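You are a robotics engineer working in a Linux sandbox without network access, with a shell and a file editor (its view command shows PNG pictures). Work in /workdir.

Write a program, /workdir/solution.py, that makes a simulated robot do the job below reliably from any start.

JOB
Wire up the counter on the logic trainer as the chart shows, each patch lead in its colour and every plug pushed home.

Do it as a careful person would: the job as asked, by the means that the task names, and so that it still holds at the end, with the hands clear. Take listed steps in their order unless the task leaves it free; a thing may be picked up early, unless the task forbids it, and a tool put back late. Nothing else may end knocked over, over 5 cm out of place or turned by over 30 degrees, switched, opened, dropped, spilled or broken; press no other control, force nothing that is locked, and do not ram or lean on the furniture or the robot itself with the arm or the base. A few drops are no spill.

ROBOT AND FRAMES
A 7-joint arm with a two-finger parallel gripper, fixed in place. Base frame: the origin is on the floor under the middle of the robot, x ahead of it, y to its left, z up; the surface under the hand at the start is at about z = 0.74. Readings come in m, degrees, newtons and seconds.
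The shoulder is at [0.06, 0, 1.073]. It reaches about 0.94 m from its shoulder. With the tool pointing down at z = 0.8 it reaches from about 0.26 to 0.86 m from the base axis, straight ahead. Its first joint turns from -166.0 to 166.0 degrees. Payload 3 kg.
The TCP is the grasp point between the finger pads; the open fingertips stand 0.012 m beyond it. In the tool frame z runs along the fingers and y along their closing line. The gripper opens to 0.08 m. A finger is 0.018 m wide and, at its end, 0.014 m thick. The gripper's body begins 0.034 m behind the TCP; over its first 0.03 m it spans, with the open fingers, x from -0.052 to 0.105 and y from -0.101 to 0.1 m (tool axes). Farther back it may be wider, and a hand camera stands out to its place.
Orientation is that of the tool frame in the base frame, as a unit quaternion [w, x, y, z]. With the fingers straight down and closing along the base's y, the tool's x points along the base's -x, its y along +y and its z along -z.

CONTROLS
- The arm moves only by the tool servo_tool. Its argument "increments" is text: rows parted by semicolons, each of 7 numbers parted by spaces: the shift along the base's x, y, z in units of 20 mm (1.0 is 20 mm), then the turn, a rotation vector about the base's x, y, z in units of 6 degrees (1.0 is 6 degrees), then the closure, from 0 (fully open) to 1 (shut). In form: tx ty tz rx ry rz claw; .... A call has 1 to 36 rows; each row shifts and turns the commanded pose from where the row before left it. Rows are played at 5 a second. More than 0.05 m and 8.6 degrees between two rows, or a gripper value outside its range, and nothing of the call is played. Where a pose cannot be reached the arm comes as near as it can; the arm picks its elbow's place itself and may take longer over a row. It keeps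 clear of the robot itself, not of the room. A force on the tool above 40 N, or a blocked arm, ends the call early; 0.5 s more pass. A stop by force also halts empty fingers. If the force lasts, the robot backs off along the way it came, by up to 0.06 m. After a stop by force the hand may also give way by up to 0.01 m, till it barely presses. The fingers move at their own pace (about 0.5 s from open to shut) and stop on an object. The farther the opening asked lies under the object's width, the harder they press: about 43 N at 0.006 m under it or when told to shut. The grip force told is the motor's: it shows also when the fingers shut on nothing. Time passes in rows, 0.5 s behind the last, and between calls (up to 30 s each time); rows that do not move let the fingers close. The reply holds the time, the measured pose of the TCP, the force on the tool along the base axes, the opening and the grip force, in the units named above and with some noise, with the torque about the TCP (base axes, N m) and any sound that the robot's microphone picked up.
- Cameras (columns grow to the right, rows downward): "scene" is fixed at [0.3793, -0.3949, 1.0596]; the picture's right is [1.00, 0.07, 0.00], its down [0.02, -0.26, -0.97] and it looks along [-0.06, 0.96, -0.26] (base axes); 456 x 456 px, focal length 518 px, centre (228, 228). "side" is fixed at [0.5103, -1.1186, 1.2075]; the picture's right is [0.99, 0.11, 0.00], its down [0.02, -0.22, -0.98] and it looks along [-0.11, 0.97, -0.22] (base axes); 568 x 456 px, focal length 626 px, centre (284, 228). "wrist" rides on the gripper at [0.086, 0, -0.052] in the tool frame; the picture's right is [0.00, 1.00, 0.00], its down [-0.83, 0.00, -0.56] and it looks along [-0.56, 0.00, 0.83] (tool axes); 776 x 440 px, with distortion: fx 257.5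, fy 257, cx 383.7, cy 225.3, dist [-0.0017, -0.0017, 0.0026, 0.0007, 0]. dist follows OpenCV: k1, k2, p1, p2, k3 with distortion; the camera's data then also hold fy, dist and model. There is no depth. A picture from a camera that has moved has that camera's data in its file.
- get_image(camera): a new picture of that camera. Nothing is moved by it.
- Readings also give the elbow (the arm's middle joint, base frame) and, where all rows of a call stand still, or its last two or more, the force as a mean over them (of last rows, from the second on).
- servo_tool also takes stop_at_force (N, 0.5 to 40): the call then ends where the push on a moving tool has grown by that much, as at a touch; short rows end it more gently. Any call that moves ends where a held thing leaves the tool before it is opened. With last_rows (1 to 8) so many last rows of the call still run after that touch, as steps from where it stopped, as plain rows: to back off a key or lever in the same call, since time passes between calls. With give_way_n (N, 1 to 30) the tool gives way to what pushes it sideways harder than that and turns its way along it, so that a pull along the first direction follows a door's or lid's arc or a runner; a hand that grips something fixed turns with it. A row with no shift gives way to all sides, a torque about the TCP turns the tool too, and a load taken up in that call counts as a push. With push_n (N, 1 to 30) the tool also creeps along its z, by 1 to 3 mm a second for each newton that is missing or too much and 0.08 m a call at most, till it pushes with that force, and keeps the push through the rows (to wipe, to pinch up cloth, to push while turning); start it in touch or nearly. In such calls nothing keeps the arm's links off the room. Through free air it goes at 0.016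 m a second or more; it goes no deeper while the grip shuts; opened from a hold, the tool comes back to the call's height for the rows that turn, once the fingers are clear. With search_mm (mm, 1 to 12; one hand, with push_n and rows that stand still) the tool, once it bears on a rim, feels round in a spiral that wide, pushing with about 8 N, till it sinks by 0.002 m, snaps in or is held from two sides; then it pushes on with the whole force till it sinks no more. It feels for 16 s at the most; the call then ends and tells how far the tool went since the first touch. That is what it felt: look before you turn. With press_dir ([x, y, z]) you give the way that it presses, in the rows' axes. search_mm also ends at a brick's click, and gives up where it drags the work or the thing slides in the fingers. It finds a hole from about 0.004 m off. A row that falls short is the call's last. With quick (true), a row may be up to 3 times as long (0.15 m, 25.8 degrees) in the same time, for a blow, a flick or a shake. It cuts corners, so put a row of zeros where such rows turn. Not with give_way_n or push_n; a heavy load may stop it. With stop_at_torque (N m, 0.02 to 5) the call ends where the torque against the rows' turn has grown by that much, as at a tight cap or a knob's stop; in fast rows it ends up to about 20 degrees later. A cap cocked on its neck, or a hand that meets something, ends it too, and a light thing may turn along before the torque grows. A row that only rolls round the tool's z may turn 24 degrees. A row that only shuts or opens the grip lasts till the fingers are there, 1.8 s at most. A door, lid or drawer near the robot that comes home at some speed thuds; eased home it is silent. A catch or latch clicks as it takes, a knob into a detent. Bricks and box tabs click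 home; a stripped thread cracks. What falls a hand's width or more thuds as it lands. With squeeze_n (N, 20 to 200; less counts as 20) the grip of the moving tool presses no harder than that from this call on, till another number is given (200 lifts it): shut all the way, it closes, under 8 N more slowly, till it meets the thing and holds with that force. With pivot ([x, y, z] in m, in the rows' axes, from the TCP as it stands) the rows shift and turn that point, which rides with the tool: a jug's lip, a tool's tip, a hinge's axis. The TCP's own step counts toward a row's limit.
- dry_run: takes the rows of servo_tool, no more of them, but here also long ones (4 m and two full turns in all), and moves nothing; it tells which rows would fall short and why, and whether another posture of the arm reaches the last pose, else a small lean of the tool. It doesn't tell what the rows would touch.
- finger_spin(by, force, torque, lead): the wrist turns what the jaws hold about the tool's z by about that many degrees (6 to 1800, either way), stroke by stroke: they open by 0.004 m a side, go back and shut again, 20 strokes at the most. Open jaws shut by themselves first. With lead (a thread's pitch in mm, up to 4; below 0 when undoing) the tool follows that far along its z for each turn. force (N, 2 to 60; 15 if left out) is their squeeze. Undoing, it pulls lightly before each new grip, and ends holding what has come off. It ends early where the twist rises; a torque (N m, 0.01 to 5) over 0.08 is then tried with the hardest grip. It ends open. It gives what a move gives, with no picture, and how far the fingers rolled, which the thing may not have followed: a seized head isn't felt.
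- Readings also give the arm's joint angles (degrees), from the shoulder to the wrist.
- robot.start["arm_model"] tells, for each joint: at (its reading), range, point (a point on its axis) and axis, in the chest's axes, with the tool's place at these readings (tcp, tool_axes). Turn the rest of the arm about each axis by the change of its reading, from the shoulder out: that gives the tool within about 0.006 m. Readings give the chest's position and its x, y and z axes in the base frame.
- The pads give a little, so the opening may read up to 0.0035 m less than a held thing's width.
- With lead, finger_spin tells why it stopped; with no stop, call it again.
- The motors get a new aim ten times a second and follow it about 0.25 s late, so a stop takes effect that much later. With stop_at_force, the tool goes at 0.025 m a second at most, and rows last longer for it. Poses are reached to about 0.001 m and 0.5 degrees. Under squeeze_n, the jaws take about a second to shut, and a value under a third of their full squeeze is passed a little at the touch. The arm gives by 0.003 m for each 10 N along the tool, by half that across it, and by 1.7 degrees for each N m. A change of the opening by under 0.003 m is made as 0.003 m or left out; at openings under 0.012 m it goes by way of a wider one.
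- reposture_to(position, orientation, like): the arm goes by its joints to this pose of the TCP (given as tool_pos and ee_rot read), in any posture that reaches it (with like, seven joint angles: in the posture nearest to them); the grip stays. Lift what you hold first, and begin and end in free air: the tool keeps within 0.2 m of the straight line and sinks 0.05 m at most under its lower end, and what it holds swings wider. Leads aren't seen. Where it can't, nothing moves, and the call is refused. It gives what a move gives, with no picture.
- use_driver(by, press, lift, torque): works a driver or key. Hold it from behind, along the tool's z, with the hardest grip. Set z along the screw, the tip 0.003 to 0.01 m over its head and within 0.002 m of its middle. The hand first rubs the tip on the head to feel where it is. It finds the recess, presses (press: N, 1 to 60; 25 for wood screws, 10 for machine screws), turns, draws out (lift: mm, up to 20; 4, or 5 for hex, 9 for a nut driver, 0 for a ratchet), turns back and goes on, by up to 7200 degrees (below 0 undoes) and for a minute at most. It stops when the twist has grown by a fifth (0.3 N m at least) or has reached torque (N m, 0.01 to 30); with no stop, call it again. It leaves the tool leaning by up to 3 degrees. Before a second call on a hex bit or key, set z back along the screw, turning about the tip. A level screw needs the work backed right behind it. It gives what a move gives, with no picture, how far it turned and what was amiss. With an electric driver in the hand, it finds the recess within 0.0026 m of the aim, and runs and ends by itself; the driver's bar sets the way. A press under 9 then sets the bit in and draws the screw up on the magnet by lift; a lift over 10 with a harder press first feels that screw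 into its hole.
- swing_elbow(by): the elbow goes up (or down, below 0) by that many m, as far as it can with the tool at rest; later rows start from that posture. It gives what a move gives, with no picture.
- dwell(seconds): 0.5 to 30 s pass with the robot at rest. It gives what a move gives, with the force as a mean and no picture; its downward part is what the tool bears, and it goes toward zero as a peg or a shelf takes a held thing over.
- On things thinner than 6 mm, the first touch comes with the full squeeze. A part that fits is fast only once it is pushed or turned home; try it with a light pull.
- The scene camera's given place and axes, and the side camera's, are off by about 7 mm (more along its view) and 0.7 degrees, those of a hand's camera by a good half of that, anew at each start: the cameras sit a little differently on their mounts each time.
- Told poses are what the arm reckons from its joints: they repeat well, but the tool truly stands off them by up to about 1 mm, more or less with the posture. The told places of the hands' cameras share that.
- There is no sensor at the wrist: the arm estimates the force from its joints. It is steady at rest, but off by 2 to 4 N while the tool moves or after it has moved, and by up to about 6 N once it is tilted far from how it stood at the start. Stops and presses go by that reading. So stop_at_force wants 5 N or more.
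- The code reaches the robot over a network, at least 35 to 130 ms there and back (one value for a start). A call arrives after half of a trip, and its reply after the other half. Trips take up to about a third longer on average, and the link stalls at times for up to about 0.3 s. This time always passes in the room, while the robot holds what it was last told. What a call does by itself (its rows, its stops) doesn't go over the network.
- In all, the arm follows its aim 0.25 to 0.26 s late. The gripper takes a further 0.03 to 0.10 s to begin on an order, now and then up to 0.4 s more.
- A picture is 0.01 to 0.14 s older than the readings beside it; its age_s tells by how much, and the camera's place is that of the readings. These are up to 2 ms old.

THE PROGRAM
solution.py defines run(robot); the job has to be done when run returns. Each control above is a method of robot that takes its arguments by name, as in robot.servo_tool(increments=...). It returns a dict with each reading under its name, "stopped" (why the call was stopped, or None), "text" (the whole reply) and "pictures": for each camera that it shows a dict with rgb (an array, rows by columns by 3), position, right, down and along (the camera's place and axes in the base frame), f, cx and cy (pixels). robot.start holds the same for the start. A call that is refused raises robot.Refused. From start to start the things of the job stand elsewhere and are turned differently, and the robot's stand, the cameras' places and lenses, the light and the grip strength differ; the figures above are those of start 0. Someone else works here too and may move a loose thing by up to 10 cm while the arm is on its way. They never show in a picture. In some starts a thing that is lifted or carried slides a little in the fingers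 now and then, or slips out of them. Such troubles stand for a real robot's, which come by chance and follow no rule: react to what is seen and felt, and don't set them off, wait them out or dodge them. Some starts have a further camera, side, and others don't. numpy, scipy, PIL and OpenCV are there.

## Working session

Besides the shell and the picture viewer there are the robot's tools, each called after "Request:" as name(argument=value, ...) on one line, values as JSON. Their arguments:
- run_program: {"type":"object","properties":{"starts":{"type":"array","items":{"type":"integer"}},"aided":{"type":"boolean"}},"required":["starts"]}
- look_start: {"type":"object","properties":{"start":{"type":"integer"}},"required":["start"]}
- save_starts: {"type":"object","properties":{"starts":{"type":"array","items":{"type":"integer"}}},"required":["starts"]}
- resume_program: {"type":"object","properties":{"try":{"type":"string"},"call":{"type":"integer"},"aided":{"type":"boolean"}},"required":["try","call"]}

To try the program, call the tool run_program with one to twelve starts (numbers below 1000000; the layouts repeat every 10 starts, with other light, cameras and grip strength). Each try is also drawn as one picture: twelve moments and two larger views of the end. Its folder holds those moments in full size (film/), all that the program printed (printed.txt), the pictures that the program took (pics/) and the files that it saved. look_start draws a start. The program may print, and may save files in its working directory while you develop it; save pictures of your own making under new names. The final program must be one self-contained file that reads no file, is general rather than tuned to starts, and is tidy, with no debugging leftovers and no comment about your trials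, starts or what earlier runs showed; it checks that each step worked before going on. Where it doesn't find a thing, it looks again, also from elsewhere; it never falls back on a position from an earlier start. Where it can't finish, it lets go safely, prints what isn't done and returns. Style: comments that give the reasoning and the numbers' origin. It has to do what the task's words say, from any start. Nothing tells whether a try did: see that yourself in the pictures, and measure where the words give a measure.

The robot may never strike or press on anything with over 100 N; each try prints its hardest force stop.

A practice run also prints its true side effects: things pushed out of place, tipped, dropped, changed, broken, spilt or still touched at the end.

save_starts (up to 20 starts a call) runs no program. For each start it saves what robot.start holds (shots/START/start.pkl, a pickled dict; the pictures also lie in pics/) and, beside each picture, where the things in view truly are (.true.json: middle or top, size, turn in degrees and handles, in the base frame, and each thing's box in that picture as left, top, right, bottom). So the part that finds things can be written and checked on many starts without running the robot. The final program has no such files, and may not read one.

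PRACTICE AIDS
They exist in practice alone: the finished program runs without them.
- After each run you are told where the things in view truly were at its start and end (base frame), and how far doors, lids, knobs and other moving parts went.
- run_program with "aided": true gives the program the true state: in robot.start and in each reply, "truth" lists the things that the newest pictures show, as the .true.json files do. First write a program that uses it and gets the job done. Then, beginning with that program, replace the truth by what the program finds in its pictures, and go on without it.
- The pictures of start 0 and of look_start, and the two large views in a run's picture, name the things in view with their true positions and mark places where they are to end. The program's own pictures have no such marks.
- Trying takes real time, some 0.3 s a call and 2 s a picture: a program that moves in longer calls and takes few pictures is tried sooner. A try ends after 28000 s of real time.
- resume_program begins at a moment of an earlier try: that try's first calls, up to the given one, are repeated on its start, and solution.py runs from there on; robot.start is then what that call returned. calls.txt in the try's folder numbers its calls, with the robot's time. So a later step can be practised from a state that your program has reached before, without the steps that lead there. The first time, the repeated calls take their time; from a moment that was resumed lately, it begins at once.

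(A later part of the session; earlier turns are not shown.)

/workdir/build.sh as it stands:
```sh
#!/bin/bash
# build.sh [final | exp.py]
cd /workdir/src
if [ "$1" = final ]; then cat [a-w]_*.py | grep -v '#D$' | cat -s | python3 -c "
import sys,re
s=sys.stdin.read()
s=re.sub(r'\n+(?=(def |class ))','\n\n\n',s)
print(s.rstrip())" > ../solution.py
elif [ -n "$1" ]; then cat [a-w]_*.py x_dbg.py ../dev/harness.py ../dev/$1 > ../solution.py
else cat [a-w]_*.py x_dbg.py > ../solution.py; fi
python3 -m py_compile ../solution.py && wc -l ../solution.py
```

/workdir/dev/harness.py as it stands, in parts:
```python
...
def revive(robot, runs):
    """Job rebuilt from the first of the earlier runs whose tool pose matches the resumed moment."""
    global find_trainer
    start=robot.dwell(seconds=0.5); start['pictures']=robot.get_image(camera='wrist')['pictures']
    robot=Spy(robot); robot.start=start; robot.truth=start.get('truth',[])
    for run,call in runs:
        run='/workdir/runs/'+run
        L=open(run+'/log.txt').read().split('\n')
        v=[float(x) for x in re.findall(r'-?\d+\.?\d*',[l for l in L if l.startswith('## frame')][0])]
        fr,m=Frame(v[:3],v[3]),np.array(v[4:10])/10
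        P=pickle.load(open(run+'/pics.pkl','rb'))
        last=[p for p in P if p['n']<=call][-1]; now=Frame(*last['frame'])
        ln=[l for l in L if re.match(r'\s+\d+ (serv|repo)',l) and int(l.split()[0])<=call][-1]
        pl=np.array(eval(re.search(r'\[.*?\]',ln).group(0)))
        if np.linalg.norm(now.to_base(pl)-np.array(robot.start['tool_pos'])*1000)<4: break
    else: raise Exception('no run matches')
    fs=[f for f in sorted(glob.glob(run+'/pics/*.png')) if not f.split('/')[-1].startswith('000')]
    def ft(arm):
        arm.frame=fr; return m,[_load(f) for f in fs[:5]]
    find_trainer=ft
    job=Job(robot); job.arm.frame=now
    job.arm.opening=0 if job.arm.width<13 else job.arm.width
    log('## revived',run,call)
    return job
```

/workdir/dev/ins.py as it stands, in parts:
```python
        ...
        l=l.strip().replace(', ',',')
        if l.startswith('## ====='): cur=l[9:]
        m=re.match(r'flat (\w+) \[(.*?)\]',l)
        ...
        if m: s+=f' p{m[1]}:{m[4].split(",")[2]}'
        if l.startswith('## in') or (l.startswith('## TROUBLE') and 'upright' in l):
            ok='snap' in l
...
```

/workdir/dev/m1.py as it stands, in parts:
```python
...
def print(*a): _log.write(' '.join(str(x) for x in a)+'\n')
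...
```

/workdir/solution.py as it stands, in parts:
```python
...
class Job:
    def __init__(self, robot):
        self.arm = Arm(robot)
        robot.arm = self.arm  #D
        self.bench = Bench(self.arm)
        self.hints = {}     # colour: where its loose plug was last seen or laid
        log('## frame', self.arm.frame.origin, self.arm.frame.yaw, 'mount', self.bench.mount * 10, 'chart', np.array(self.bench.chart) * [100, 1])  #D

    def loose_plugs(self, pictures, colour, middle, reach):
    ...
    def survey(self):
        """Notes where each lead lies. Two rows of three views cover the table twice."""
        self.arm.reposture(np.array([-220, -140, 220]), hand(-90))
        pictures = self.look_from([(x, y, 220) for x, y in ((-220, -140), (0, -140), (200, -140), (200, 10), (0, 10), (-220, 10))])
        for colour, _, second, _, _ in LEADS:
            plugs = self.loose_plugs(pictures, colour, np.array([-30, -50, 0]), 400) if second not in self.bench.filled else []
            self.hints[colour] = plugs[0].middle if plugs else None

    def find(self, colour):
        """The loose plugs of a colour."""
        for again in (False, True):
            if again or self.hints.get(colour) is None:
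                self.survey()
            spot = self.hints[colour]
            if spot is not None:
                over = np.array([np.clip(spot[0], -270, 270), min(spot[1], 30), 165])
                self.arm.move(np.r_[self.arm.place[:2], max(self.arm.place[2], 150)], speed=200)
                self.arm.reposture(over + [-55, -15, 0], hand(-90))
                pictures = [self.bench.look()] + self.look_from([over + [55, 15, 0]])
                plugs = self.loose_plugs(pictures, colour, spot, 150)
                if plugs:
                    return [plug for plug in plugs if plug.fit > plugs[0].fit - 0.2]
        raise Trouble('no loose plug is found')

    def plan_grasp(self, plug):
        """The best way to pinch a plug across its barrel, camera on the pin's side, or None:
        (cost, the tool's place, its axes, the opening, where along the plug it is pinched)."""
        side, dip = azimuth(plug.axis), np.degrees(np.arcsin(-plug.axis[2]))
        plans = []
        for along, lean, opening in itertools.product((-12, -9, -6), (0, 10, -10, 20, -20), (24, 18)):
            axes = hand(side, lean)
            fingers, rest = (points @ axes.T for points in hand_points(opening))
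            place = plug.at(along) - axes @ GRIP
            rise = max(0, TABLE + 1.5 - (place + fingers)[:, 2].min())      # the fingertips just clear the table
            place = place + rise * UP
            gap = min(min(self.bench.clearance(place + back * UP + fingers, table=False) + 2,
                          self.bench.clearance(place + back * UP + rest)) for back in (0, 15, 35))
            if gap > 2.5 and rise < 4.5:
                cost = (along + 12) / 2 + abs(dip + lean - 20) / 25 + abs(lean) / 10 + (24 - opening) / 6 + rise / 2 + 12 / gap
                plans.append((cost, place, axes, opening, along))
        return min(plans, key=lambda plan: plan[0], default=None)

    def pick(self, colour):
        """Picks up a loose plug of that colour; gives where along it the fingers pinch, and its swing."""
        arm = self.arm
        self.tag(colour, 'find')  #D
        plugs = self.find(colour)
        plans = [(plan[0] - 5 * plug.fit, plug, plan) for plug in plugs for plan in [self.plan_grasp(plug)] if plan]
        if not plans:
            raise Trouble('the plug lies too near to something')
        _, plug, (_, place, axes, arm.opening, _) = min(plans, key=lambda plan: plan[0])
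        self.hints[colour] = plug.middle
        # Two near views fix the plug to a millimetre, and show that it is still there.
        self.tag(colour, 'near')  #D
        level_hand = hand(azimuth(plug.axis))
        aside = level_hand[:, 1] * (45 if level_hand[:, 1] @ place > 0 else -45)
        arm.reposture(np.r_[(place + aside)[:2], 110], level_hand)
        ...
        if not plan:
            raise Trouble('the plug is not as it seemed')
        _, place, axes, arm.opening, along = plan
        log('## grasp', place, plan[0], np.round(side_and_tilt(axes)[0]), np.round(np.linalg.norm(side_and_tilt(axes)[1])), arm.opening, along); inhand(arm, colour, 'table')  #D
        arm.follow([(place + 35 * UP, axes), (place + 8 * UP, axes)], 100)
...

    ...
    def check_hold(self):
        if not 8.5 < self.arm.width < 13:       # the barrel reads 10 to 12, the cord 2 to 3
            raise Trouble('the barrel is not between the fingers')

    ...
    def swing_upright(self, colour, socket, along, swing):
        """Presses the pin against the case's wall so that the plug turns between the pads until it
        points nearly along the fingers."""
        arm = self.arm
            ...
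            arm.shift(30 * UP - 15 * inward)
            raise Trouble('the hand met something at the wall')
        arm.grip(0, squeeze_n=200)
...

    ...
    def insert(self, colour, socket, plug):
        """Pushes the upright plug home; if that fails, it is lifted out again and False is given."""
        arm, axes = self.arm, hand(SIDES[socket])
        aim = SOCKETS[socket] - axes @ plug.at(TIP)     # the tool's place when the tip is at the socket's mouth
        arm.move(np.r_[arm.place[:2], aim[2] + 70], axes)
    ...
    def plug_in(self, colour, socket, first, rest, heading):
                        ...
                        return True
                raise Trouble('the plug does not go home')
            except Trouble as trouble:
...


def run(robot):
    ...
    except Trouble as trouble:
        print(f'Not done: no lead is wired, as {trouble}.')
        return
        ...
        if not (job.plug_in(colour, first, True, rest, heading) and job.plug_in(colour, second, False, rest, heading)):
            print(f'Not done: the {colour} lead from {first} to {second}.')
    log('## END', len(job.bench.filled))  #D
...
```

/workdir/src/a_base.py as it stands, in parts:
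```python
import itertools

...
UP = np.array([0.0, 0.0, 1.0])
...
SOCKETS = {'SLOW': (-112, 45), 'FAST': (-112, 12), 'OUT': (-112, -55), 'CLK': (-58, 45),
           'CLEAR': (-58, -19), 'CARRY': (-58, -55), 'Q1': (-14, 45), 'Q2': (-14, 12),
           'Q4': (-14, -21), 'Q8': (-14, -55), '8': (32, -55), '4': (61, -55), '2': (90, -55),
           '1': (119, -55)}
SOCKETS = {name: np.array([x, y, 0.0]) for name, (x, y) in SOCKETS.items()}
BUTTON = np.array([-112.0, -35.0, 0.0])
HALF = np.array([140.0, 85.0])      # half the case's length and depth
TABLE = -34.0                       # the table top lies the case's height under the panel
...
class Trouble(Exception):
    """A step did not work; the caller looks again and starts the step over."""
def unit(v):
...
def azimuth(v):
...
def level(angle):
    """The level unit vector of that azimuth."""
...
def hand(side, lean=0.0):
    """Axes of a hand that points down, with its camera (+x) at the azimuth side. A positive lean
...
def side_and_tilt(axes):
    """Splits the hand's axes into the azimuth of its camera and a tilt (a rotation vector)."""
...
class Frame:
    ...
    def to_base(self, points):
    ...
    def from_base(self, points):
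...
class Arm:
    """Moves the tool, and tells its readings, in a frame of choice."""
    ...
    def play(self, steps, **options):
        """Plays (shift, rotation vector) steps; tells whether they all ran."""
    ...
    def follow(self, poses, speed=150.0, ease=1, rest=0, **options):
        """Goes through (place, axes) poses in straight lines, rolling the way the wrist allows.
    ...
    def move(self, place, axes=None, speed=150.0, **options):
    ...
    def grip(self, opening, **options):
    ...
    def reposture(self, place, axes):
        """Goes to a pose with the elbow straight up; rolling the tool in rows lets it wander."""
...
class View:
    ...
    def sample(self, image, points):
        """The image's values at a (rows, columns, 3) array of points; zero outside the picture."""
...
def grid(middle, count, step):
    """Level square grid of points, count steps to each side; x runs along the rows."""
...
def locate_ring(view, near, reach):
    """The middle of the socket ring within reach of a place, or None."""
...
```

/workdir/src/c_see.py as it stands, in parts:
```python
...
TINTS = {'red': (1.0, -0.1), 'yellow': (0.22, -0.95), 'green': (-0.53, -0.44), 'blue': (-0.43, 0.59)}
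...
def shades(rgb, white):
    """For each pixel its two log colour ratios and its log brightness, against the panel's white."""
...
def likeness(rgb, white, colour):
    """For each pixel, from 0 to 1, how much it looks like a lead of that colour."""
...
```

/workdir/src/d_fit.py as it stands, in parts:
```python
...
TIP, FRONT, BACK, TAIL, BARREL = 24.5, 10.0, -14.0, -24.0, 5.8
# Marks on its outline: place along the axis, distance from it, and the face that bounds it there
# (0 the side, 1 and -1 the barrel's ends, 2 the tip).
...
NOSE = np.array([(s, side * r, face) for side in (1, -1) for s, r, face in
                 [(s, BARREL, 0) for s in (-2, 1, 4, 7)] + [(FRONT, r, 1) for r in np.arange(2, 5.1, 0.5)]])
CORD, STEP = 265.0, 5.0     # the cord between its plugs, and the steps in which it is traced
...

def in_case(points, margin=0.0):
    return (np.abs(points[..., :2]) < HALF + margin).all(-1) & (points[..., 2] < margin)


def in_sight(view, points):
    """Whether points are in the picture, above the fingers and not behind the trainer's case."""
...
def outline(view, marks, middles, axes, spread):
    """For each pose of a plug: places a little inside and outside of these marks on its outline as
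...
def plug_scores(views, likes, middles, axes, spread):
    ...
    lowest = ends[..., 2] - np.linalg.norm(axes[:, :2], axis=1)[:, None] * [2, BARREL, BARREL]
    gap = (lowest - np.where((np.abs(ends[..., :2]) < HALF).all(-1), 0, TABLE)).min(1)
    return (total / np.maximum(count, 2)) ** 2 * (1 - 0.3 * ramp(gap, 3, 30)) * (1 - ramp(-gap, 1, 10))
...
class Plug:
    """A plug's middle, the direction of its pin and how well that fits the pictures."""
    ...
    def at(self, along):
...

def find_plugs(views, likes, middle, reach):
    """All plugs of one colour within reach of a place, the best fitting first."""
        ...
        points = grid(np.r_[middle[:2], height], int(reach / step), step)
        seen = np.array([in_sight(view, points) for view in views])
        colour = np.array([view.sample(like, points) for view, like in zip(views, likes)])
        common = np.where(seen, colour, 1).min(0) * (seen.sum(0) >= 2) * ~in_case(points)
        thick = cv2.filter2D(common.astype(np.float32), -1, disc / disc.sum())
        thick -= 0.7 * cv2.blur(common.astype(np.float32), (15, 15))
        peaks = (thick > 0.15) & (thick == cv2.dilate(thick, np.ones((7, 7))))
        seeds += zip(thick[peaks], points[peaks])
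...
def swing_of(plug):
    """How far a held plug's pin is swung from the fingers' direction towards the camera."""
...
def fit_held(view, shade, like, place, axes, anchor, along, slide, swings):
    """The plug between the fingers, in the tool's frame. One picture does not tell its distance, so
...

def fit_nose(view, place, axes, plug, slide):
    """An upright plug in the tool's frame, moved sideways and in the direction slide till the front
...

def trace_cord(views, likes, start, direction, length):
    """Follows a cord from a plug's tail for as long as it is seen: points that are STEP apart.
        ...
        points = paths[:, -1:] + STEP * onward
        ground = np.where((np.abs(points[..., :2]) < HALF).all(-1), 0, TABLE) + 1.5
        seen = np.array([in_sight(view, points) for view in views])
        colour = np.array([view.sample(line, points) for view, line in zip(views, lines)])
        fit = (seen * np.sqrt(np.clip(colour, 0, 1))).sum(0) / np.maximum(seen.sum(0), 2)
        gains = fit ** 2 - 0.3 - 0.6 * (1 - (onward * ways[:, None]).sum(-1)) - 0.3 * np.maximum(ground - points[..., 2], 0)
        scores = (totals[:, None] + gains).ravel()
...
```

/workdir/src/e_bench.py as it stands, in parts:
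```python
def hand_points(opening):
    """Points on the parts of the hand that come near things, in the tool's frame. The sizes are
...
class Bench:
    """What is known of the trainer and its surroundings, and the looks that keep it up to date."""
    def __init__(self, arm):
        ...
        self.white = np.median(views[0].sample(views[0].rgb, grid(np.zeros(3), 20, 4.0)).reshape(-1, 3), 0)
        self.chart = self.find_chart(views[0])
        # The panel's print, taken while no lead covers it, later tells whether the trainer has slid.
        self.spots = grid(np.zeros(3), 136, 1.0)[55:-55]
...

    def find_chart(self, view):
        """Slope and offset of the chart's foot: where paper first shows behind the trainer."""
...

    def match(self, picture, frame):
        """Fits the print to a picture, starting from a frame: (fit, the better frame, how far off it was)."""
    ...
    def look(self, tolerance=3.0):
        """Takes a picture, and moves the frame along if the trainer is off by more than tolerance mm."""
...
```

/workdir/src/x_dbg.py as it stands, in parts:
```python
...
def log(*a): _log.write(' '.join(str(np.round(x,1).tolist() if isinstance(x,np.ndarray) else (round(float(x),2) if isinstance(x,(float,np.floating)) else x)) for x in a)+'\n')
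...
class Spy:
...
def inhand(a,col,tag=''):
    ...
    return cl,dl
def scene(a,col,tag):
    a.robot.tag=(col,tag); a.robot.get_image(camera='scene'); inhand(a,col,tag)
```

```bash
cd /workdir; cp -r src dev/src_017; python3 - <<'E'
import re
p='src/d_fit.py'; s=open(p).read()
a=s.index('def fit_nose'); b=s.index('def trace_cord')
s=s[:a]+'''def fit_nose(shots, guess, slide):
    """An upright plug's middle in the tool's frame: a guess, moved sideways and in the direction slide
    till the front of the barrel fits all shots (view, the tool's place, its axes). The ground
    differs between the shots, so its edges drop out, and the fit repeats to 0.2 mm."""
    shift, aside = (v.ravel() for v in np.meshgrid(np.arange(-6, 6, 0.1), np.arange(-1.8, 1.9, 0.15)))
    middles = guess * [1, 0, 1] + np.outer(shift, slide) + np.outer(aside, [0, 1, 0])
    scores = 0.0
    for view, place, axes in shots:
        inside, outside, _, _ = outline(view, NOSE, place + middles @ axes.T, np.tile(axes[:, 2], (len(shift), 1)), 0.9)
        image = cv2.GaussianBlur(view.rgb.astype(np.float32), (0, 0), 0.8)
        scores += np.sqrt(np.linalg.norm(view.sample(image, inside) - view.sample(image, outside), axis=2)).mean(1)
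    return middles[scores.argmax()]


'''+s[b:]
s=s.replace("""        ground = np.where((np.abs(points[..., :2]) < HALF).all(-1), 0, TABLE) + 1.5
""","""        sunk = np.maximum(ground(points, 4) + 1.5 - points[..., 2], 0)      # 4 mm keep it off the case's dark wall
""").replace("- 0.3 * np.maximum(ground - points[..., 2], 0)","- 0.3 * sunk")
s=s.replace('''def in_case(points, margin=0.0):
    return (np.abs(points[..., :2]) < HALF + margin).all(-1) & (points[..., 2] < margin)
''','''def ground(points, margin=0.0):
    """The height of the panel or of the table under these points."""
    return np.where((np.abs(points[..., :2]) < HALF + margin).all(-1), 0, TABLE)
''').replace("gap = (lowest - np.where((np.abs(ends[..., :2]) < HALF).all(-1), 0, TABLE)).min(1)","gap = (lowest - ground(ends)).min(1)").replace("* ~in_case(points)","* (height > ground(points))")
s=s.replace('''def find_plugs(views, likes, middle, reach):''','''def agreement(views, likes, points):
    """How much the pictures agree on a colour at a grid of points: the least of two or more."""
    seen = np.array([in_sight(view, points) for view in views])
    colour = np.array([view.sample(like, points) for view, like in zip(views, likes)])
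    return np.where(seen, colour, 1).min(0) * (seen.sum(0) >= 2) * (points[..., 2] > ground(points))


def find_plugs(views, likes, middle, reach):''')
s=s.replace('''        seen = np.array([in_sight(view, points) for view in views])
        colour = np.array([view.sample(like, points) for view, like in zip(views, likes)])
        common = np.where(seen, colour, 1).min(0) * (seen.sum(0) >= 2) * (height > ground(points))
        thick = cv2.filter2D(common.astype(np.float32), -1, disc / disc.sum())
        thick -= 0.7 * cv2.blur(common.astype(np.float32), (15, 15))
''','''        common = agreement(views, likes, points).astype(np.float32)
        thick = cv2.filter2D(common, -1, disc / disc.sum()) - 0.7 * cv2.blur(common, (15, 15))
''')
open(p,'w').write(s)

p='src/e_bench.py'; s=open(p).read()
s=s.replace("        self.chart = self.find_chart(views[0])\n","""        self.edges = {name: self.find_edge(views[0], level(outward), near, span) for name, outward, near, span in
                      (('chart', 90, 105, 120), ('wall', 180, 250, 170), ('front', -90, 110, 300))}
""")
a=s.index('    def find_chart'); b=s.index('    def match')
s=s[:a]+'''    def find_edge(self, view, outward, near, span):
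        """The line where the green mat ends in one direction, as a point and a normal in the base frame."""
        across = np.cross(UP, outward)
        offsets, depths = np.arange(-span, span, 4.0), np.arange(near, near + 400.0)
        points = TABLE * UP + np.multiply.outer(depths, outward)[:, None] + np.multiply.outer(offsets, across)
        green = shades(view.rgb, self.white)[..., :2] @ np.float32(unit(np.array(TINTS['green'])))
        # The mat is green by 0.21. A stretch of 25 mm without it is more than a lead lying there.
        mat = view.sample(green, points) > 0.1
        beyond = np.lib.stride_tricks.sliding_window_view(mat, 25, axis=0).sum(-1) == 0
        slope, depth, _, _ = theilslopes(depths[beyond.argmax(0)], offsets, method='joint')
        frame = self.arm.frame
        return frame.to_base(depth * outward), frame.axes @ unit(outward - slope * across)

    def inside(self, edge, points):
        """How far points lie on the mat's side of an edge."""
        point, normal = self.edges[edge]
        return (point - self.arm.frame.to_base(points)) @ normal

    def keep_off(self, points, **margins):
        """Points moved until they are inside the named edges by these margins."""
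        for edge, margin in margins.items():
            lack = np.maximum(margin - self.inside(edge, points), 0)
            points = points - np.multiply.outer(lack, self.edges[edge][1] @ self.arm.frame.axes)
        return points

    def clearance(self, points):
        """Least distance of points from the case, the room's wall, the chart, the button and the plugs in place."""
        x, y, z = points.T
        beyond = np.abs(points - TABLE * UP) - np.r_[HALF, -TABLE]
        # The chart leans back by 20 degrees; 8 mm allow for the error of an edge.
        gaps = [np.linalg.norm(np.maximum(beyond, 0), axis=1) + np.minimum(beyond.max(1), 0),
                self.inside('wall', points) - 8,
                np.maximum((self.inside('chart', points) - 8) * 0.94 + (z - TABLE) * 0.34, np.abs(x) - 330)]
        for foot, height in [(BUTTON, 6)] + [(SOCKETS[name], TOP + 4) for name in self.filled]:
            gaps.append(np.hypot(np.hypot(x - foot[0], y - foot[1]), np.maximum(z - height, 0)) - BARREL)
        return np.min(gaps)

    def room(self, place, axes, opening):
        """The hand's least clearance as it comes down to a pose; the fingers may go 2 mm nearer."""
        fingers, rest = (place + points @ axes.T for points in hand_points(opening))
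        if rest[:, 2].min() < TABLE + 3:
            return 0.0
        return min(min(self.clearance(fingers + up * UP) + 2, self.clearance(rest + up * UP)) for up in (0, 15, 35))

'''+s[b:]
open(p,'w').write(s)
p='src/d_fit.py'; s=open(p).read()
s=s.replace("# Marks on its outline","TOP = FRONT - TAIL      # the height at which the cord leaves a plug that is home\n# Marks on its outline",1)
open(p,'w').write(s)
E
cat > src/f_job.py <<'E'


# A yard is a stretch of free mat on which a lead is laid out: the places of its far and its near plug.
FRONT_YARD = np.array([(-140, -145, 0), (-30, -145, 0)], float)
LEFT_YARD = np.array([(-325, -95, 0), (-220, 20, 0)], float)
SPARE_YARD = np.array([(110, -140, 0), (-120, -160, 0)], float)
# The chart: colour, first socket, second socket. The two leads that lie in front of the case go first,
# since the hand could not reach them past a full row of display sockets.
LEADS = [('green', '4', 'Q4'), ('blue', '8', 'Q8'), ('red', 'Q1', '1'), ('yellow', 'Q2', '2'),
         ('white', 'CLK', 'SLOW'), ('black', 'CLEAR', 'OUT')]
# Where the camera points at each socket, so that the fingers pass between the neighbours, the hand
# stays clear of the chart and the button, and the cord leaves on the side of its other end.
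SIDES = {'8': 45, '4': 45, '2': 45, '1': 45, 'Q8': -120, 'Q4': -120, 'Q2': -55, 'Q1': -60,
         'CLK': -65, 'SLOW': -115, 'CLEAR': -30, 'OUT': -110}
# Places on the case's top edge where a plug can be swung upright, and the azimuth into the case.
# The camera comes down over the panel there, so they lie between the rows of sockets.
LANES = [(np.array([x, y, 0.0]), side) for x, y, side in
         ((100, -85, 90), (-86, -85, 90), (-140, 13, 0), (-140, -62, 0), (140, -12, 180))]
GRIP = np.array([-0.5, 0.0, 7.0])       # where the barrel is pinched, in the tool's frame
LOW = 70.0                              # the tool's height while it draws a lead over the table
HIGH = 115.0                            # and over the panel, where the loops of cord stand 80 mm high
STILL = [(np.zeros(3), np.zeros(3))]


def at_height(place, height):
    return np.r_[place[:2], height]


class Scene:
    """Pictures of one moment, and what they show of a lead."""

    def __init__(self, bench, pictures):
        self.bench, self.views = bench, [bench.view(picture) for picture in pictures]
        self.likes = {colour: [likeness(view.rgb, bench.white, colour) for view in self.views] for colour, _, _ in LEADS}

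    def plugs(self, colour, middle, reach):
        """The loose plugs of a colour. A true one fits by 0.5 to 1, a false one by less and 0.2 under it."""
        plugs = [plug for plug in find_plugs(self.views, self.likes[colour], middle, reach)
                 if self.bench.clearance(plug.middle[None]) > 1 and plug.fit > 0.3]
        log('   plugs', colour, [(round(float(p.fit), 2), np.round(p.middle).astype(int).tolist(), round(azimuth(p.axis)), round(np.degrees(np.arcsin(-p.axis[2])))) for p in plugs[:3]])  #D
        return [plug for plug in plugs if plug.fit > max(0.45, plugs[0].fit - 0.2)]

    def cord(self, colour, start, direction, length):
        return trace_cord(self.views, self.likes[colour], start, direction, length)

    def clutter(self, colour, middle):
        """Points, 2 mm apart, of the other leads round a place."""
        likes = np.max([likes for other, likes in self.likes.items() if other != colour], 0)
        points = np.vstack([grid(at_height(middle, ground(middle) + height), 25, 2.0) for height in (2, 6, 10)])
        return points[agreement(self.views, likes, points) > 0.5]


def caught(points, place, axes, opening, margin=0.0):
    """How many of these points the fingers would land on or close on."""
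    x, y, z = ((points - place) @ axes).T
    return np.sum((np.abs(x) < 9 + margin) & (np.abs(y) < opening / 2 + 14 + margin) & (z < 13 + margin))


class Job:
    def __init__(self, robot):
        self.arm = Arm(robot)
        robot.arm = self.arm  #D
        self.bench = Bench(self.arm)
        self.hints = {}     # colour: where its loose plug was last seen or laid
        log('## frame', self.arm.frame.origin, self.arm.frame.yaw, 'mount', self.bench.mount * 10, 'edges', [np.round([self.bench.inside(e, np.array(p)) for p in ([-150, 0, 0], [150, 0, 0], [0, -150, 0])]).tolist() for e in self.bench.edges])  #D

    def tag(self, *tag):  #D
        self.arm.robot.tag = tag  #D

    def yard(self, places):
        """A yard kept off the table's edge and the wall by three times the scatter of a hanging plug."""
        return self.bench.keep_off(places, front=72, wall=95)

    def rise(self, height):
        if self.arm.place[2] < height - 2:
            self.arm.move(at_height(self.arm.place, height), speed=120)

    def look_from(self, places):
        """Looks down from these places, with the hand's broad side clear of the room's wall."""
        places = self.bench.keep_off(np.array(places, float), wall=135)
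        self.rise(150)
        self.arm.reposture(places[0], hand(-90))
        pictures = [self.bench.look()]
        for place in places[1:]:
            self.arm.move(place, hand(-90), 200)
            pictures.append(self.bench.look())
        return Scene(self.bench, pictures)

    def survey(self):
        """Notes where each lead lies. Two rows of three views cover the table twice."""
        scene = self.look_from([(x, y, 220) for x, y in ((-220, -140), (0, -140), (200, -140), (200, 10), (0, 10), (-220, 10))])
        for colour, *sockets in LEADS:
            wired = all(socket in self.bench.filled for socket in sockets)
            plugs = [] if wired else scene.plugs(colour, np.array([-30, -50, 0]), 400)
            self.hints[colour] = plugs[0].middle if plugs else None
        return scene

    def look_near(self, spot):
        over = self.bench.keep_off(np.array([min(spot[0], 270), min(spot[1], 30), 165]), wall=190)
        return self.look_from([over + [-55, -15, 0], over + [55, 15, 0], over + [0, -50, -15]])

    def find(self, colour):
        """The loose plugs of a colour and the scene that shows them."""
        for again in (False, True):
            if again or self.hints.get(colour) is None:
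                self.survey()
            if self.hints[colour] is not None:
                scene = self.look_near(self.hints[colour])
                plugs = scene.plugs(colour, self.hints[colour], 150)
                if plugs:
                    return plugs, scene
        raise Trouble('no loose plug is found')

    def plan_grasp(self, plug, others, clutter):
        """The best way to pinch a plug across its barrel, camera on the pin's side, or None:
        (cost, the tool's place, its axes, the opening, where along the plug it is pinched)."""
        side, dip = azimuth(plug.axis), np.degrees(np.arcsin(-plug.axis[2]))
        barrels = np.vstack([np.zeros((0, 3))] + [other.at(np.arange(BACK + 4, FRONT, 3)) for other in others])
        plans = []
        # A grip that is askew by 20 degrees turns the plug as it closes, and needs a wider opening.
        for along, lean, (skew, opening) in itertools.product((-12, -9, -6), (0, 10, -10, 20, -20),
                                                              ((0, 24), (0, 18), (0, 15), (20, 25), (-20, 25))):
            axes = hand(side + skew, lean)
            place = plug.at(along) - axes @ GRIP
            tips = place + hand_points(opening)[0] @ axes.T
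            lift = max(0, ground(place) + 1.5 - tips[:, 2].min())       # the fingertips just clear the table
            place = place + lift * UP
            crowd = caught(clutter, place, axes, opening)       # a cord gives up to 40, a barrel more
            cost = ((along + 12) / 2 + abs(dip + lean - 20) / 25 + abs(lean) / 10 + abs(skew) / 8
                    + abs(24 - opening) / 4 + lift / 2 + crowd / 8)
            if lift < 4.5 and crowd < 50 and not caught(barrels, place, axes, opening, BARREL):
                gap = self.bench.room(place, axes, opening)
                if gap > 2.5:
                    plans.append((cost + 12 / gap, place, axes, opening, along))
        return min(plans, key=lambda plan: plan[0], default=None)

    def close_on(self, place, axes):
        """Comes down gently on a place and shuts the fingers, lightly enough for a barrel to turn in them."""
        arm = self.arm
        arm.follow([(place + 40 * UP, axes), (place + 13 * UP, axes)], 100)
        arm.move(place, axes, 25, stop_at_force=8)
        if arm.place[2] > place[2] + 3.5:
            raise Trouble('something lies under the fingers')
        arm.grip(0, squeeze_n=20)

    def pick(self, colour):
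        """Picks up a loose plug of that colour; gives where along it the fingers pinch, and its swing."""
        arm = self.arm
        self.tag(colour, 'find')  #D
        plugs, scene = self.find(colour)
        self.hints[colour] = plugs[0].middle
        plans = [(plan[0] - 5 * plug.fit, plug, plan) for plug in plugs for plan in
                 [self.plan_grasp(plug, [other for other in plugs if other is not plug], scene.clutter(colour, plug.middle))] if plan]
        if not plans:
            raise Trouble('the plug lies too near to something')
        _, plug, (_, place, axes, arm.opening, _) = min(plans, key=lambda plan: plan[0])
        # Two near views fix the plug to a millimetre, and show that it is still there.
        self.tag(colour, 'near')  #D
        level_hand = hand(side_and_tilt(axes)[0])
        aside = level_hand[:, 1] * (45 if level_hand[:, 1] @ (place - [0, -120, 0]) < 0 else -45)
        arm.reposture(at_height(place + aside, ground(place) + 145), level_hand)
        pictures = [self.bench.look()]
        arm.move(self.bench.keep_off(at_height(place - 15 * level_hand[:, 0], place[2] + 75), chart=40), level_hand)
        scene = Scene(self.bench, pictures + [self.bench.look()])
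        plugs = scene.plugs(colour, plug.middle, 45)
        same = [other for other in plugs if np.linalg.norm(other.middle - plug.middle) < 12 and other.axis @ plug.axis > 0.8]
        plan = same and self.plan_grasp(same[0], [other for other in plugs if other not in same], scene.clutter(colour, plug.middle))
        if not plan:
            raise Trouble('the plug is not as it seemed')
        _, place, axes, arm.opening, along = plan
        log('## grasp', place, plan[0], np.round(side_and_tilt(axes)[0]), np.round(np.linalg.norm(side_and_tilt(axes)[1])), arm.opening, along, 'crowd', caught(scene.clutter(colour, plug.middle), place, axes, arm.opening)); inhand(arm, colour, 'table')  #D
        self.close_on(place, axes)
        self.check_hold()
        arm.move(at_height(place, max(LOW, place[2] + 70)), level_hand, 100)
        return along, swing_of(Plug(GRIP, same[0].axis @ axes))

    def check_hold(self):
        if not 8.5 < self.arm.width < 13:       # the barrel reads 10 to 12, the cord 2 to 3
            raise Trouble('the barrel is not between the fingers')

    def fetch(self, colour, anchor, yard):
        """Takes a lead by its cord, as near to a loose plug as may be, and lays it in its yard."""
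        arm = self.arm
        self.tag(colour, 'fetch')  #D
        scene = self.survey()
        spot = SOCKETS[anchor] if self.hints[colour] is None and anchor else self.hints[colour]
        if spot is None:
            raise Trouble('the lead is not found')
        if self.hints[colour] is not None:
            scene.join(self.look_near(spot))
        plugs = scene.plugs(colour, spot, 150)
        # Each cord comes with its points' distances from the loose plug.
        cords = [scene.cord(colour, plug.at(TAIL), -plug.axis, 110 if anchor else 160) for plug in plugs]
        cords = [(cord, STEP * np.arange(len(cord))) for cord in cords]
        if anchor:
            cord = scene.cord(colour, SOCKETS[anchor] + TOP * UP, UP, CORD)
            cords.append((cord[::-1], CORD - STEP * np.arange(len(cord))[::-1]))
        barrels = np.vstack([np.zeros((0, 3))] + [plug.at(np.arange(BACK, TIP, 3)) for plug in plugs])
        plans = []
        for number, (cord, lengths) in enumerate(cords):
            log('   cord', len(cord), np.round(cord[::6]).astype(int).tolist())  #D
            own = np.vstack([barrels] + [other for k, (other, _) in enumerate(cords) if k != number and not anchor])
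            for i in range(2, len(cord) - 2):
                way = unit(cord[i - 2] - cord[i + 2])
                place = at_height(cord[i], max(cord[i, 2] + 4, ground(cord[i]) + 12.5))
                clutter = scene.clutter(colour, place)
                for side, opening in itertools.product((0, 180), (18, 12)):
                    axes = hand(azimuth(way) + side)
                    gap = self.bench.room(place, axes, opening)
                    if gap > 2.5 and abs(way[2]) < 0.75 and 15 <= lengths[i] < CORD - 50:
                        crowd = caught(clutter, place, axes, opening, 1) + 15 * caught(own, place, axes, opening, 3)
                        plans.append((lengths[i] / 30 + side / 180 + (18 - opening) / 4 + crowd / 4 + 15 / gap
                                      + self.random.uniform(0, 1), place, axes, opening, lengths[i]))
        if not plans:
            raise Trouble('no free stretch of its cord is seen')
        _, place, axes, arm.opening, length = min(plans, key=lambda plan: plan[0])
        log('## pinch', place, side_and_tilt(axes)[0], arm.opening, length, min(plans, key=lambda plan: plan[0])[0])  #D
        arm.reposture(at_height(place, 150), axes)
        self.close_on(place, axes)
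        if arm.width < 1.2:
            raise Trouble('the cord is not between the fingers')
        if anchor:
            # The hand keeps within the cord's reach, less 25 mm for its bends, and passes high over the plugs.
            foot, reach = SOCKETS[anchor], CORD - length - 25
            height = np.clip(TABLE + length + 80, LOW, TOP + max(0.7 * reach, 35))
            spot = self.within(yard[1], foot, np.sqrt(max(reach ** 2 - (height - TOP) ** 2, 0)))
            over = at_height((place + 2 * foot) / 3, TOP + np.clip(0.9 * reach, 35, 170))
            arm.follow([(over, axes), (at_height(spot, height), axes)], 25, stop_at_force=10)
            self.put_down(colour, spot, axes)
        else:
            self.lay(colour, yard)
            self.put_down(colour, yard[1], arm.axes)
        scene_(arm, colour, 'fetched')  #D

    @staticmethod
    def within(place, middle, reach):
        return middle + unit(place - middle) * min(np.linalg.norm(place - middle), reach)

    def lay(self, colour, yard):
        """Lifts the whole lead over everything and lays its far end in the yard, pin trailing."""
        arm, way = self.arm, unit(yard[1] - yard[0])
        axes = hand(azimuth(way))
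        # The lead hangs 290 mm down and 40 mm behind, and swings once a second; easing each move
        # over that time leaves it hanging still.
        arm.move(at_height(arm.place, 385), speed=130, ease=5)
        arm.move(yard[0] + 16 * way + 385 * UP, axes, 130, ease=5)
        if arm.width < 1.2:
            raise Trouble('the lead has slipped out')
        scene_(arm, colour, 'hang')  #D
        arm.follow([(yard[0] + ahead * way + height * UP, axes) for ahead, height in
                    ((16, 275), (28, 247), (120, 228), (170, 150))], 80, ease=3)
        scene_(arm, colour, 'laid')  #D
        self.hints[colour] = yard.mean(0)

    def put_down(self, colour, spot, axes):
        """Lowers what is held over a spot till it bears or the hand is near something, and lets go."""
        arm = self.arm
        heights = np.arange(LOW, ground(spot) + 13, -4.0)
        free = list(itertools.takewhile(lambda z: self.bench.room(at_height(spot, z), axes, 26) > 4, heights))
        arm.follow([(at_height(spot, max(arm.place[2], LOW)), axes), (at_height(spot, max(free[:8][-1:] + [0]) if free else LOW), axes)], 80)
        arm.move(at_height(spot, min(free, default=LOW)), axes, 20, stop_at_force=6)
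        arm.grip(26)
        self.hints[colour] = spot
        self.rise(150)

    def carry(self, goal, axes, anchor):
        """Takes the held plug across the panel. Where its other end is in a socket, it goes in an arc
        that keeps the cord nearly taut: above the other plugs, and hanging clear of the fingers."""
        places = np.linspace(self.arm.place, goal, 6)
        spans = np.linalg.norm(places[:, :2] - SOCKETS[anchor][:2], axis=1) if anchor else np.full(6, CORD)
        places[:, 2] = np.maximum(HIGH, TOP + np.sqrt(np.maximum(170 ** 2 - spans ** 2, 0)))
        self.arm.follow([(places[0], self.arm.axes)] + [(place, axes) for place in [*places, goal]], 100, rest=1)

    def choose_lane(self, near):
        """The free lane that is nearest to a place."""
        def cost(lane):
            edge, side = lane
            blocked = min(self.bench.room(edge - out * level(side) + height * UP, hand(side, lean), 11)
                          for out, height, lean in ((38, 9, -21), (18, 24, -18))) < 3
            return np.linalg.norm(edge - 40 * level(side) - near) + 1000 * blocked
        return min(LANES, key=cost)

    def swing_upright(self, colour, lane, along, swing):
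        """Presses the pin against the case's wall so that the plug turns between the pads until it
        points nearly along the fingers."""
        arm, (edge, side) = self.arm, lane
        inward, length = level(side), TIP - along
        goal = edge - 48 * inward + LOW * UP
        if (ground(np.linspace(arm.place, goal, 12), 15) == 0).any():
            self.rise(HIGH)
            arm.move(at_height(goal, HIGH), hand(side), 120)
        arm.move(goal, hand(side), 120)
        self.check_hold()
        self.tag(colour, 'before')  #D
        view = self.bench.view(self.bench.look(tolerance=0))
        plug = fit_held(view, shades(view.rgb, self.bench.white), likeness(view.rgb, self.bench.white, colour),
                        arm.place, arm.axes, GRIP, along, [0.56, 0, 0.83], swing + np.arange(-20, 21, 2))
        log('   seen', plug.fit, 'prior', swing, 'beta', swing_of(plug), 'c', plug.middle, 'lane', edge); inhand(arm, colour, 'before')  #D
        # The arc begins beyond the largest likely swing, since a lower pin just meets the wall later.
        # The pin has to point down by some 20 degrees, or the wall would push it back instead; the
        # hand leans for that, by 23 degrees at most, where the camera comes near the panel.
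        swing, pinch = max(swing, swing_of(plug)) + 2, plug.at(along) * [1, 0, 1]
        lean = -np.clip(swing - 70, 0, 23)
        poses = []
        for share in np.linspace(0, 1, 18):
            slant, late = np.radians((swing + lean) * (1 - share)), max(0, 2 * share - 1)
            axes = hand(side, lean * (1 - late))
            tip = edge + inward * (1 - 3 * late ** 2) - 12 * UP
            poses.append((tip - length * (inward * np.sin(slant) - UP * np.cos(slant)) - axes @ pinch, axes))
        first, axes = poses[0]
        arm.follow([(at_height(first - 12 * inward, LOW - 10), axes), (first - 6 * inward, axes)], 90)
        if not arm.follow(poses, 30):
            arm.shift(30 * UP - 15 * inward)
            raise Trouble('the hand met something at the wall')
        arm.grip(0, squeeze_n=200)
        self.check_hold()

    def shoot(self):
        """A view of the held plug, which also brings the frame up to date, with the tool's pose."""
        return self.bench.view(self.bench.look(tolerance=0)), self.arm.place, self.arm.axes

    def press_flat(self, colour, lane):
        """Presses the barrel flat against the wall, which leaves it straight within a degree or two.
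        Gives a shot of it, and its middle in the tool's frame to about 2 mm."""
        arm, (edge, side) = self.arm, lane
        inward, axes = level(side), hand(side)
        # At a height of 16 the fingertips clear the panel, and the pin the table, by 4 mm. The barrel
        # turns at 5 N until it lies flat, and then not before 14 N.
        arm.follow([(edge - out * inward + height * UP, axes) for out, height in ((13, arm.place[2]), (15, 16), (11, 16))], 60)
        felt = not arm.shift(18 * inward, 2.6, stop_at_force=8)
        touch = arm.pose[0]
        arm.follow([(arm.place - 8 * inward, axes), (arm.place - 20 * inward + 60 * UP, axes)], 90, rest=1)
        self.check_hold()
        self.tag(colour, 'upright')  #D
        shot = self.shoot()       # the push may have slid the case
        offset = np.clip((edge - arm.frame.from_base(touch)) @ inward - BARREL, -7, 4)
        middle = fit_nose([shot], np.array([offset, 0, 20 - (offset + 2)]), UP)
        log('   flat', felt, middle, 'side', side); inhand(arm, colour, 'upright')  #D
        if not felt:
            raise Trouble('the plug did not meet the wall')
        return shot, middle

    def feel(self, place, axes):
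        """Lowers the tool from 5 mm above a place till the pin bears; gives the height that it stops at."""
        arm = self.arm
        arm.follow([(at_height(arm.place, place[2] + 5), axes), (place + 5 * UP, axes)], 30, rest=1)
        arm.shift(-15 * UP, 8, stop_at_force=7)
        return arm.place[2]

    def insert(self, colour, socket, anchor, shot, middle):
        """Pushes the upright plug home; if that fails, it is lifted out again and False is given."""
        arm, axes = self.arm, hand(SIDES[socket])
        aim = SOCKETS[socket] - axes @ (middle + TIP * UP)      # the tool's place when the tip is at the socket's mouth
        self.carry(aim + 14 * UP, axes, anchor)
        self.check_hold()
        self.tag(colour, 'hover')  #D
        shots = [shot, self.shoot()]
        inhand(arm, colour, 'hover')  #D
        # A picture gives only the ray on which the plug lies. Touching the panel beside the socket tells
        # how far the plug stands out of the fingers, and so its place on that ray.
        floor = self.feel(aim + 7 * axes[:, 0] + 2 * UP, axes)
        guess = np.array([middle[0] - (floor - aim[2]), 0, floor - TIP])
        arm.move(at_height(arm.place, floor + 8), axes, 40, rest=1)
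        self.check_hold()
        self.tag(colour, 'touch')  #D
        shots.append(self.shoot())
        middle = fit_nose(shots, guess, np.array([1.0, 0, 0]))
        mouth = locate_ring(shots[1][0], SOCKETS[socket], 2.0)
        aim = (SOCKETS[socket] if mouth is None else mouth) - axes @ (middle + TIP * UP)
        log('   touch', middle, 'ring', None if mouth is None else mouth - SOCKETS[socket])  #D
        heard = len(arm.heard)
        # The mouth takes a pin that is 2 mm off, and it sinks by a millimetre or more where it does.
        for off in ((0, 0), (2.5, 0), (-2.5, 0), (0, 2.5), (0, -2.5), (5, 0), (-5, 0)):
            depth = floor - self.feel(aim + axes[:, :2] @ off, axes)
            log('   felt', off, 'depth', depth, 'hand', (arm.place - aim) @ axes)  #D
            if depth > 1.2 and self.push(floor, heard):
                break
        self.tag(colour, 'in'); self.bench.look(); inhand(arm, colour, 'in ' + arm.heard[heard:])  #D
        self.ease_off()
        if 'snap' in arm.heard[heard:]:
            self.bench.filled[socket] = colour
            arm.grip(18)
            self.tag(colour, 'open'); self.bench.look(); inhand(arm, colour, 'open')  #D
        arm.shift(30 * UP, 50)
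        log('   rise', arm.force)  #D
        arm.shift(60 * UP)
        scene_(arm, colour, 'up')  #D
        return socket in self.bench.filled

    def ease_off(self):
        """Takes the strain out of the arm, which gives by 0.4 mm for each newton."""
        self.arm.shift(UP * np.clip(0.4 * self.arm.force[2], 0, 14), 40)

    def push(self, floor, heard):
        """Pushes ever harder until the plug snaps home, rocking it in case it is wedged. Gives False
        if the first, light push shows that the pin is not in the socket."""
        arm = self.arm
        for force, rock in ((12, 0), (24, 0), (29, 0), (29, 3.5), (29, -7)):
            if rock:
                self.ease_off()
                arm.shift(rock * arm.axes[:, 0], 10)
            arm.play(STILL * 7, push_n=force, give_way_n=2 if force < 20 else 3, press_dir=[0, 0, -1])
            depth = floor - arm.place[2]
            log('   pushed', force, rock, arm.heard[heard:], 'depth', depth, 'F', arm.force @ arm.axes)  #D
            if depth < 4:
                self.ease_off()
                return False
            if 'snap' not in arm.heard[heard:] and force > 25 and depth > 9:
                arm.shift(-4 * UP, 8)       # 9 N more than can be asked for
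            if 'snap' in arm.heard[heard:] or arm.place[2] < 21:      # lower, the fingers would reach the button
                break
        return True

    def let_go(self, colour, anchor, yard):
        """Puts down whatever is held in its yard, and lifts the hand. An upright plug is leant so
        that it falls with its pin away from its cord."""
        arm, heading = self.arm, azimuth(yard[1] - yard[0])
        if arm.opening == 0 and arm.width > 1.2:
            if anchor:
                spot = self.within(yard[1], SOCKETS[anchor], 205)
                self.carry(at_height(spot, HIGH), hand(heading + 180), anchor)
                self.put_down(colour, spot, hand(heading + 180, 30))
            else:
                with contextlib.suppress(Trouble):
                    self.lay(colour, yard)
                self.put_down(colour, yard[1], hand(heading, 30))
            scene_(arm, colour, 'put')  #D
        arm.grip(max(arm.opening, 18))
        self.rise(150)

    def take(self, colour, anchor, yard):
        """Picks up a plug; where that fails twice, the lead is first laid out afresh by its cord."""
        for attempt in range(7):
            try:
                if attempt in (2, 4, 6):
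                    self.fetch(colour, anchor, yard)
                return self.pick(colour)
            except Trouble as trouble:
                print(f'{colour} lead: {trouble}; looking again')
                log('## TROUBLE', colour, trouble)  #D
                self.let_go(colour, anchor, yard)
        return None

    def set_aside(self, colour):
        """Moves a loose lead to the front of the case, out of the left yard."""
        log('## =====', colour, 'aside', 0)  #D
        yard = self.yard(SPARE_YARD)
        if self.take(colour, None, yard):
            self.let_go(colour, None, yard)

    def wire(self, colour, sockets):
        """Plugs in those ends of a lead that are still loose."""
        for attempt in range(7):
            empty = [socket for socket in sockets if socket not in self.bench.filled]
            anchor = next((socket for socket in sockets if socket not in empty), None)
            yard = self.yard(FRONT_YARD if (anchor or sockets[0]).isdigit() else LEFT_YARD)
            if empty: log('## =====', colour, empty[0], attempt)  #D
            grasp = empty and self.take(colour, anchor, yard)
            if not grasp:
                return
            heard = len(self.arm.heard)
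            try:
                if not anchor:
                    self.lay(colour, yard)
                lane = self.choose_lane(SOCKETS[anchor] if anchor else yard[0] + 200 * unit(yard[1] - yard[0]))
                self.swing_upright(colour, lane, *grasp)
                if not self.insert(colour, empty[0], anchor, *self.press_flat(colour, lane)):
                    raise Trouble('the plug does not go home')
            except Trouble as trouble:
                print(f'{colour} plug for {empty[0]}: {trouble}; starting over')
                log('## TROUBLE', colour, empty[0], trouble)  #D
                self.let_go(colour, anchor, yard)
            if 'pop' in self.arm.heard[heard:]:
                self.check_sockets()

    def check_sockets(self):
        """Strikes off each socket whose ring shows again: its plug has been pulled out."""
        self.tag('', 'check')  #D
        scene = self.look_from([(-110, -70, 150), (0, -30, 150), (110, -70, 150)])
        for socket in list(self.bench.filled):
            if any(locate_ring(view, SOCKETS[socket], 2.0) is not None for view in scene.views):
                log('## EMPTY', socket)  #D
                self.hints[self.bench.filled.pop(socket)] = None

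    def undone(self):
        return [lead for lead in LEADS if not all(socket in self.bench.filled for socket in lead[1:])]


def run(robot):
    robot = Spy(robot)  #D
    try:
        job = Job(robot)
    except Trouble as trouble:
        print(f'Not done: no lead is wired, as {trouble}.')
        return
    for first_pass in (True, False):
        for colour, *sockets in job.undone():
            if first_pass and colour == 'red':
                job.set_aside('black')
            job.wire(colour, sockets)
        job.check_sockets()
    for colour, first, second in job.undone():
        print(f'Not done: the {colour} lead from {first} to {second}.')
    log('## END', len(job.bench.filled))  #D
E
python3 - <<'E'
p='/workdir/src/f_job.py'; s=open(p).read()
s=s.replace('''    def plugs(self, colour, middle, reach):''','''    def join(self, other):
        self.views += other.views
        self.likes = {colour: likes + other.likes[colour] for colour, likes in self.likes.items()}

    def plugs(self, colour, middle, reach):''')
s=s.replace("        self.hints = {}     # colour: where its loose plug was last seen or laid\n","        self.hints = {}     # colour: where its loose plug was last seen or laid\n        self.random = np.random.default_rng(0)\n")
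s=s.replace("""        arm.follow([(at_height(spot, max(arm.place[2], LOW)), axes), (at_height(spot, max(free[:8][-1:] + [0]) if free else LOW), axes)], 80)
""","""        arm.follow([(at_height(spot, max(arm.place[2], LOW)), axes), (at_height(spot, min(free[:10], default=LOW)), axes)], 80)
""")
open(p,'w').write(s)
p='/workdir/src/x_dbg.py'; s=open(p).read(); s=s.replace('def scene(a,','def scene_(a,'); open(p,'w').write(s)
p='/workdir/src/a_base.py'; s=open(p).read(); s=s.replace('import itertools','import contextlib\nimport itertools',1); open(p,'w').write(s)
E
./build.sh; cat dev/fake.py
```

```text
1236 ../solution.py
# dry test of the motion code with a stub robot: checks row limits and argument ranges
import sys,os; os.makedirs('/tmp/fk',exist_ok=True); os.chdir('/tmp/fk')
import numpy as np, json, glob, cv2
src=open('/workdir/solution.py').read(); exec(compile(src,'solution.py','exec'))
pic=json.load(open('/workdir/start0/pics/000_wrist.json')); pic['rgb']=cv2.imread('/workdir/start0/pics/000_wrist.png')[:,:,::-1].copy()
class R:
    class Refused(Exception): pass
    def __init__(s):
        s.p=np.array([0.3612,0.3239,1.0817]); s.R=Rotation.from_quat([0,1,0,0]); s.t=0; s.w=.08; s.q7=47
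        s.start=s.out(); s.start['pictures']={'wrist':pic}; s.off=(np.array(pic['position'])-s.p)@s.R.as_matrix(); s.M=np.array([pic['right'],pic['down'],pic['along']])@s.R.as_matrix()
    def out(s,**k):
        x,y,z,w=s.R.as_quat(); return dict(tool_pos=s.p.tolist(),ee_rot=[w,x,y,z],ft_force=[0,0,0],width=s.w,stopped=None,time_s=round(s.t,1),**{'joint angles':[0]*6+[s.q7]})|k
    def servo_tool(s,increments,**k):
        rows=np.array([[float(v) for v in r.split()] for r in increments.split(';')]); assert 1<=len(rows)<=36
        assert k.get('push_n',1)<=30
        for r in rows:
            assert np.linalg.norm(r[:3])<2.5 and np.linalg.norm(r[3:6])*6<8.6,r
            b=azimuth(s.p-[.06,0,0]); s.p=s.p+r[:3]*.02; s.R=Rotation.from_rotvec(r[3:6]*6,degrees=True)*s.R; s.w=max(.0108,.08*(1-r[6])); s.t+=.2
            s.q7+=wrap(azimuth(s.p-[.06,0,0])-b)-r[5]*6
        s.t+=.5
        if k.get('stop_at_force')==9: s.p-=rows[:,:3].sum(0)*.02*.45; return s.out(stopped='force')
        return s.out(heard='snap') if 'push_n' in k else s.out()
    def reposture_to(s,position,orientation,like):
        s.p=np.array(position); w,x,y,z=orientation; s.R=Rotation.from_quat([x,y,z,w]); s.q7=like[6]; s.t+=4; return s.out()
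    def get_image(s,camera):
        A=s.M@s.R.as_matrix().T
        return {'pictures':{camera:pic|dict(position=(s.p+s.R.as_matrix()@s.off).tolist(),right=A[0],down=A[1],along=A[2])}}
def find_trainer(arm):
    arm.frame=Frame([350,550,774],-48); return np.zeros(6),[pic]
Bench.look=lambda s,tolerance=3: s.arm.picture()
def find_plugs(views,likes,middle,reach): return [Plug(np.array([-100,-165,-28.]),level(-150),.9)]
fit_nose=lambda v,p,a,plug,s: plug
run(R())
```

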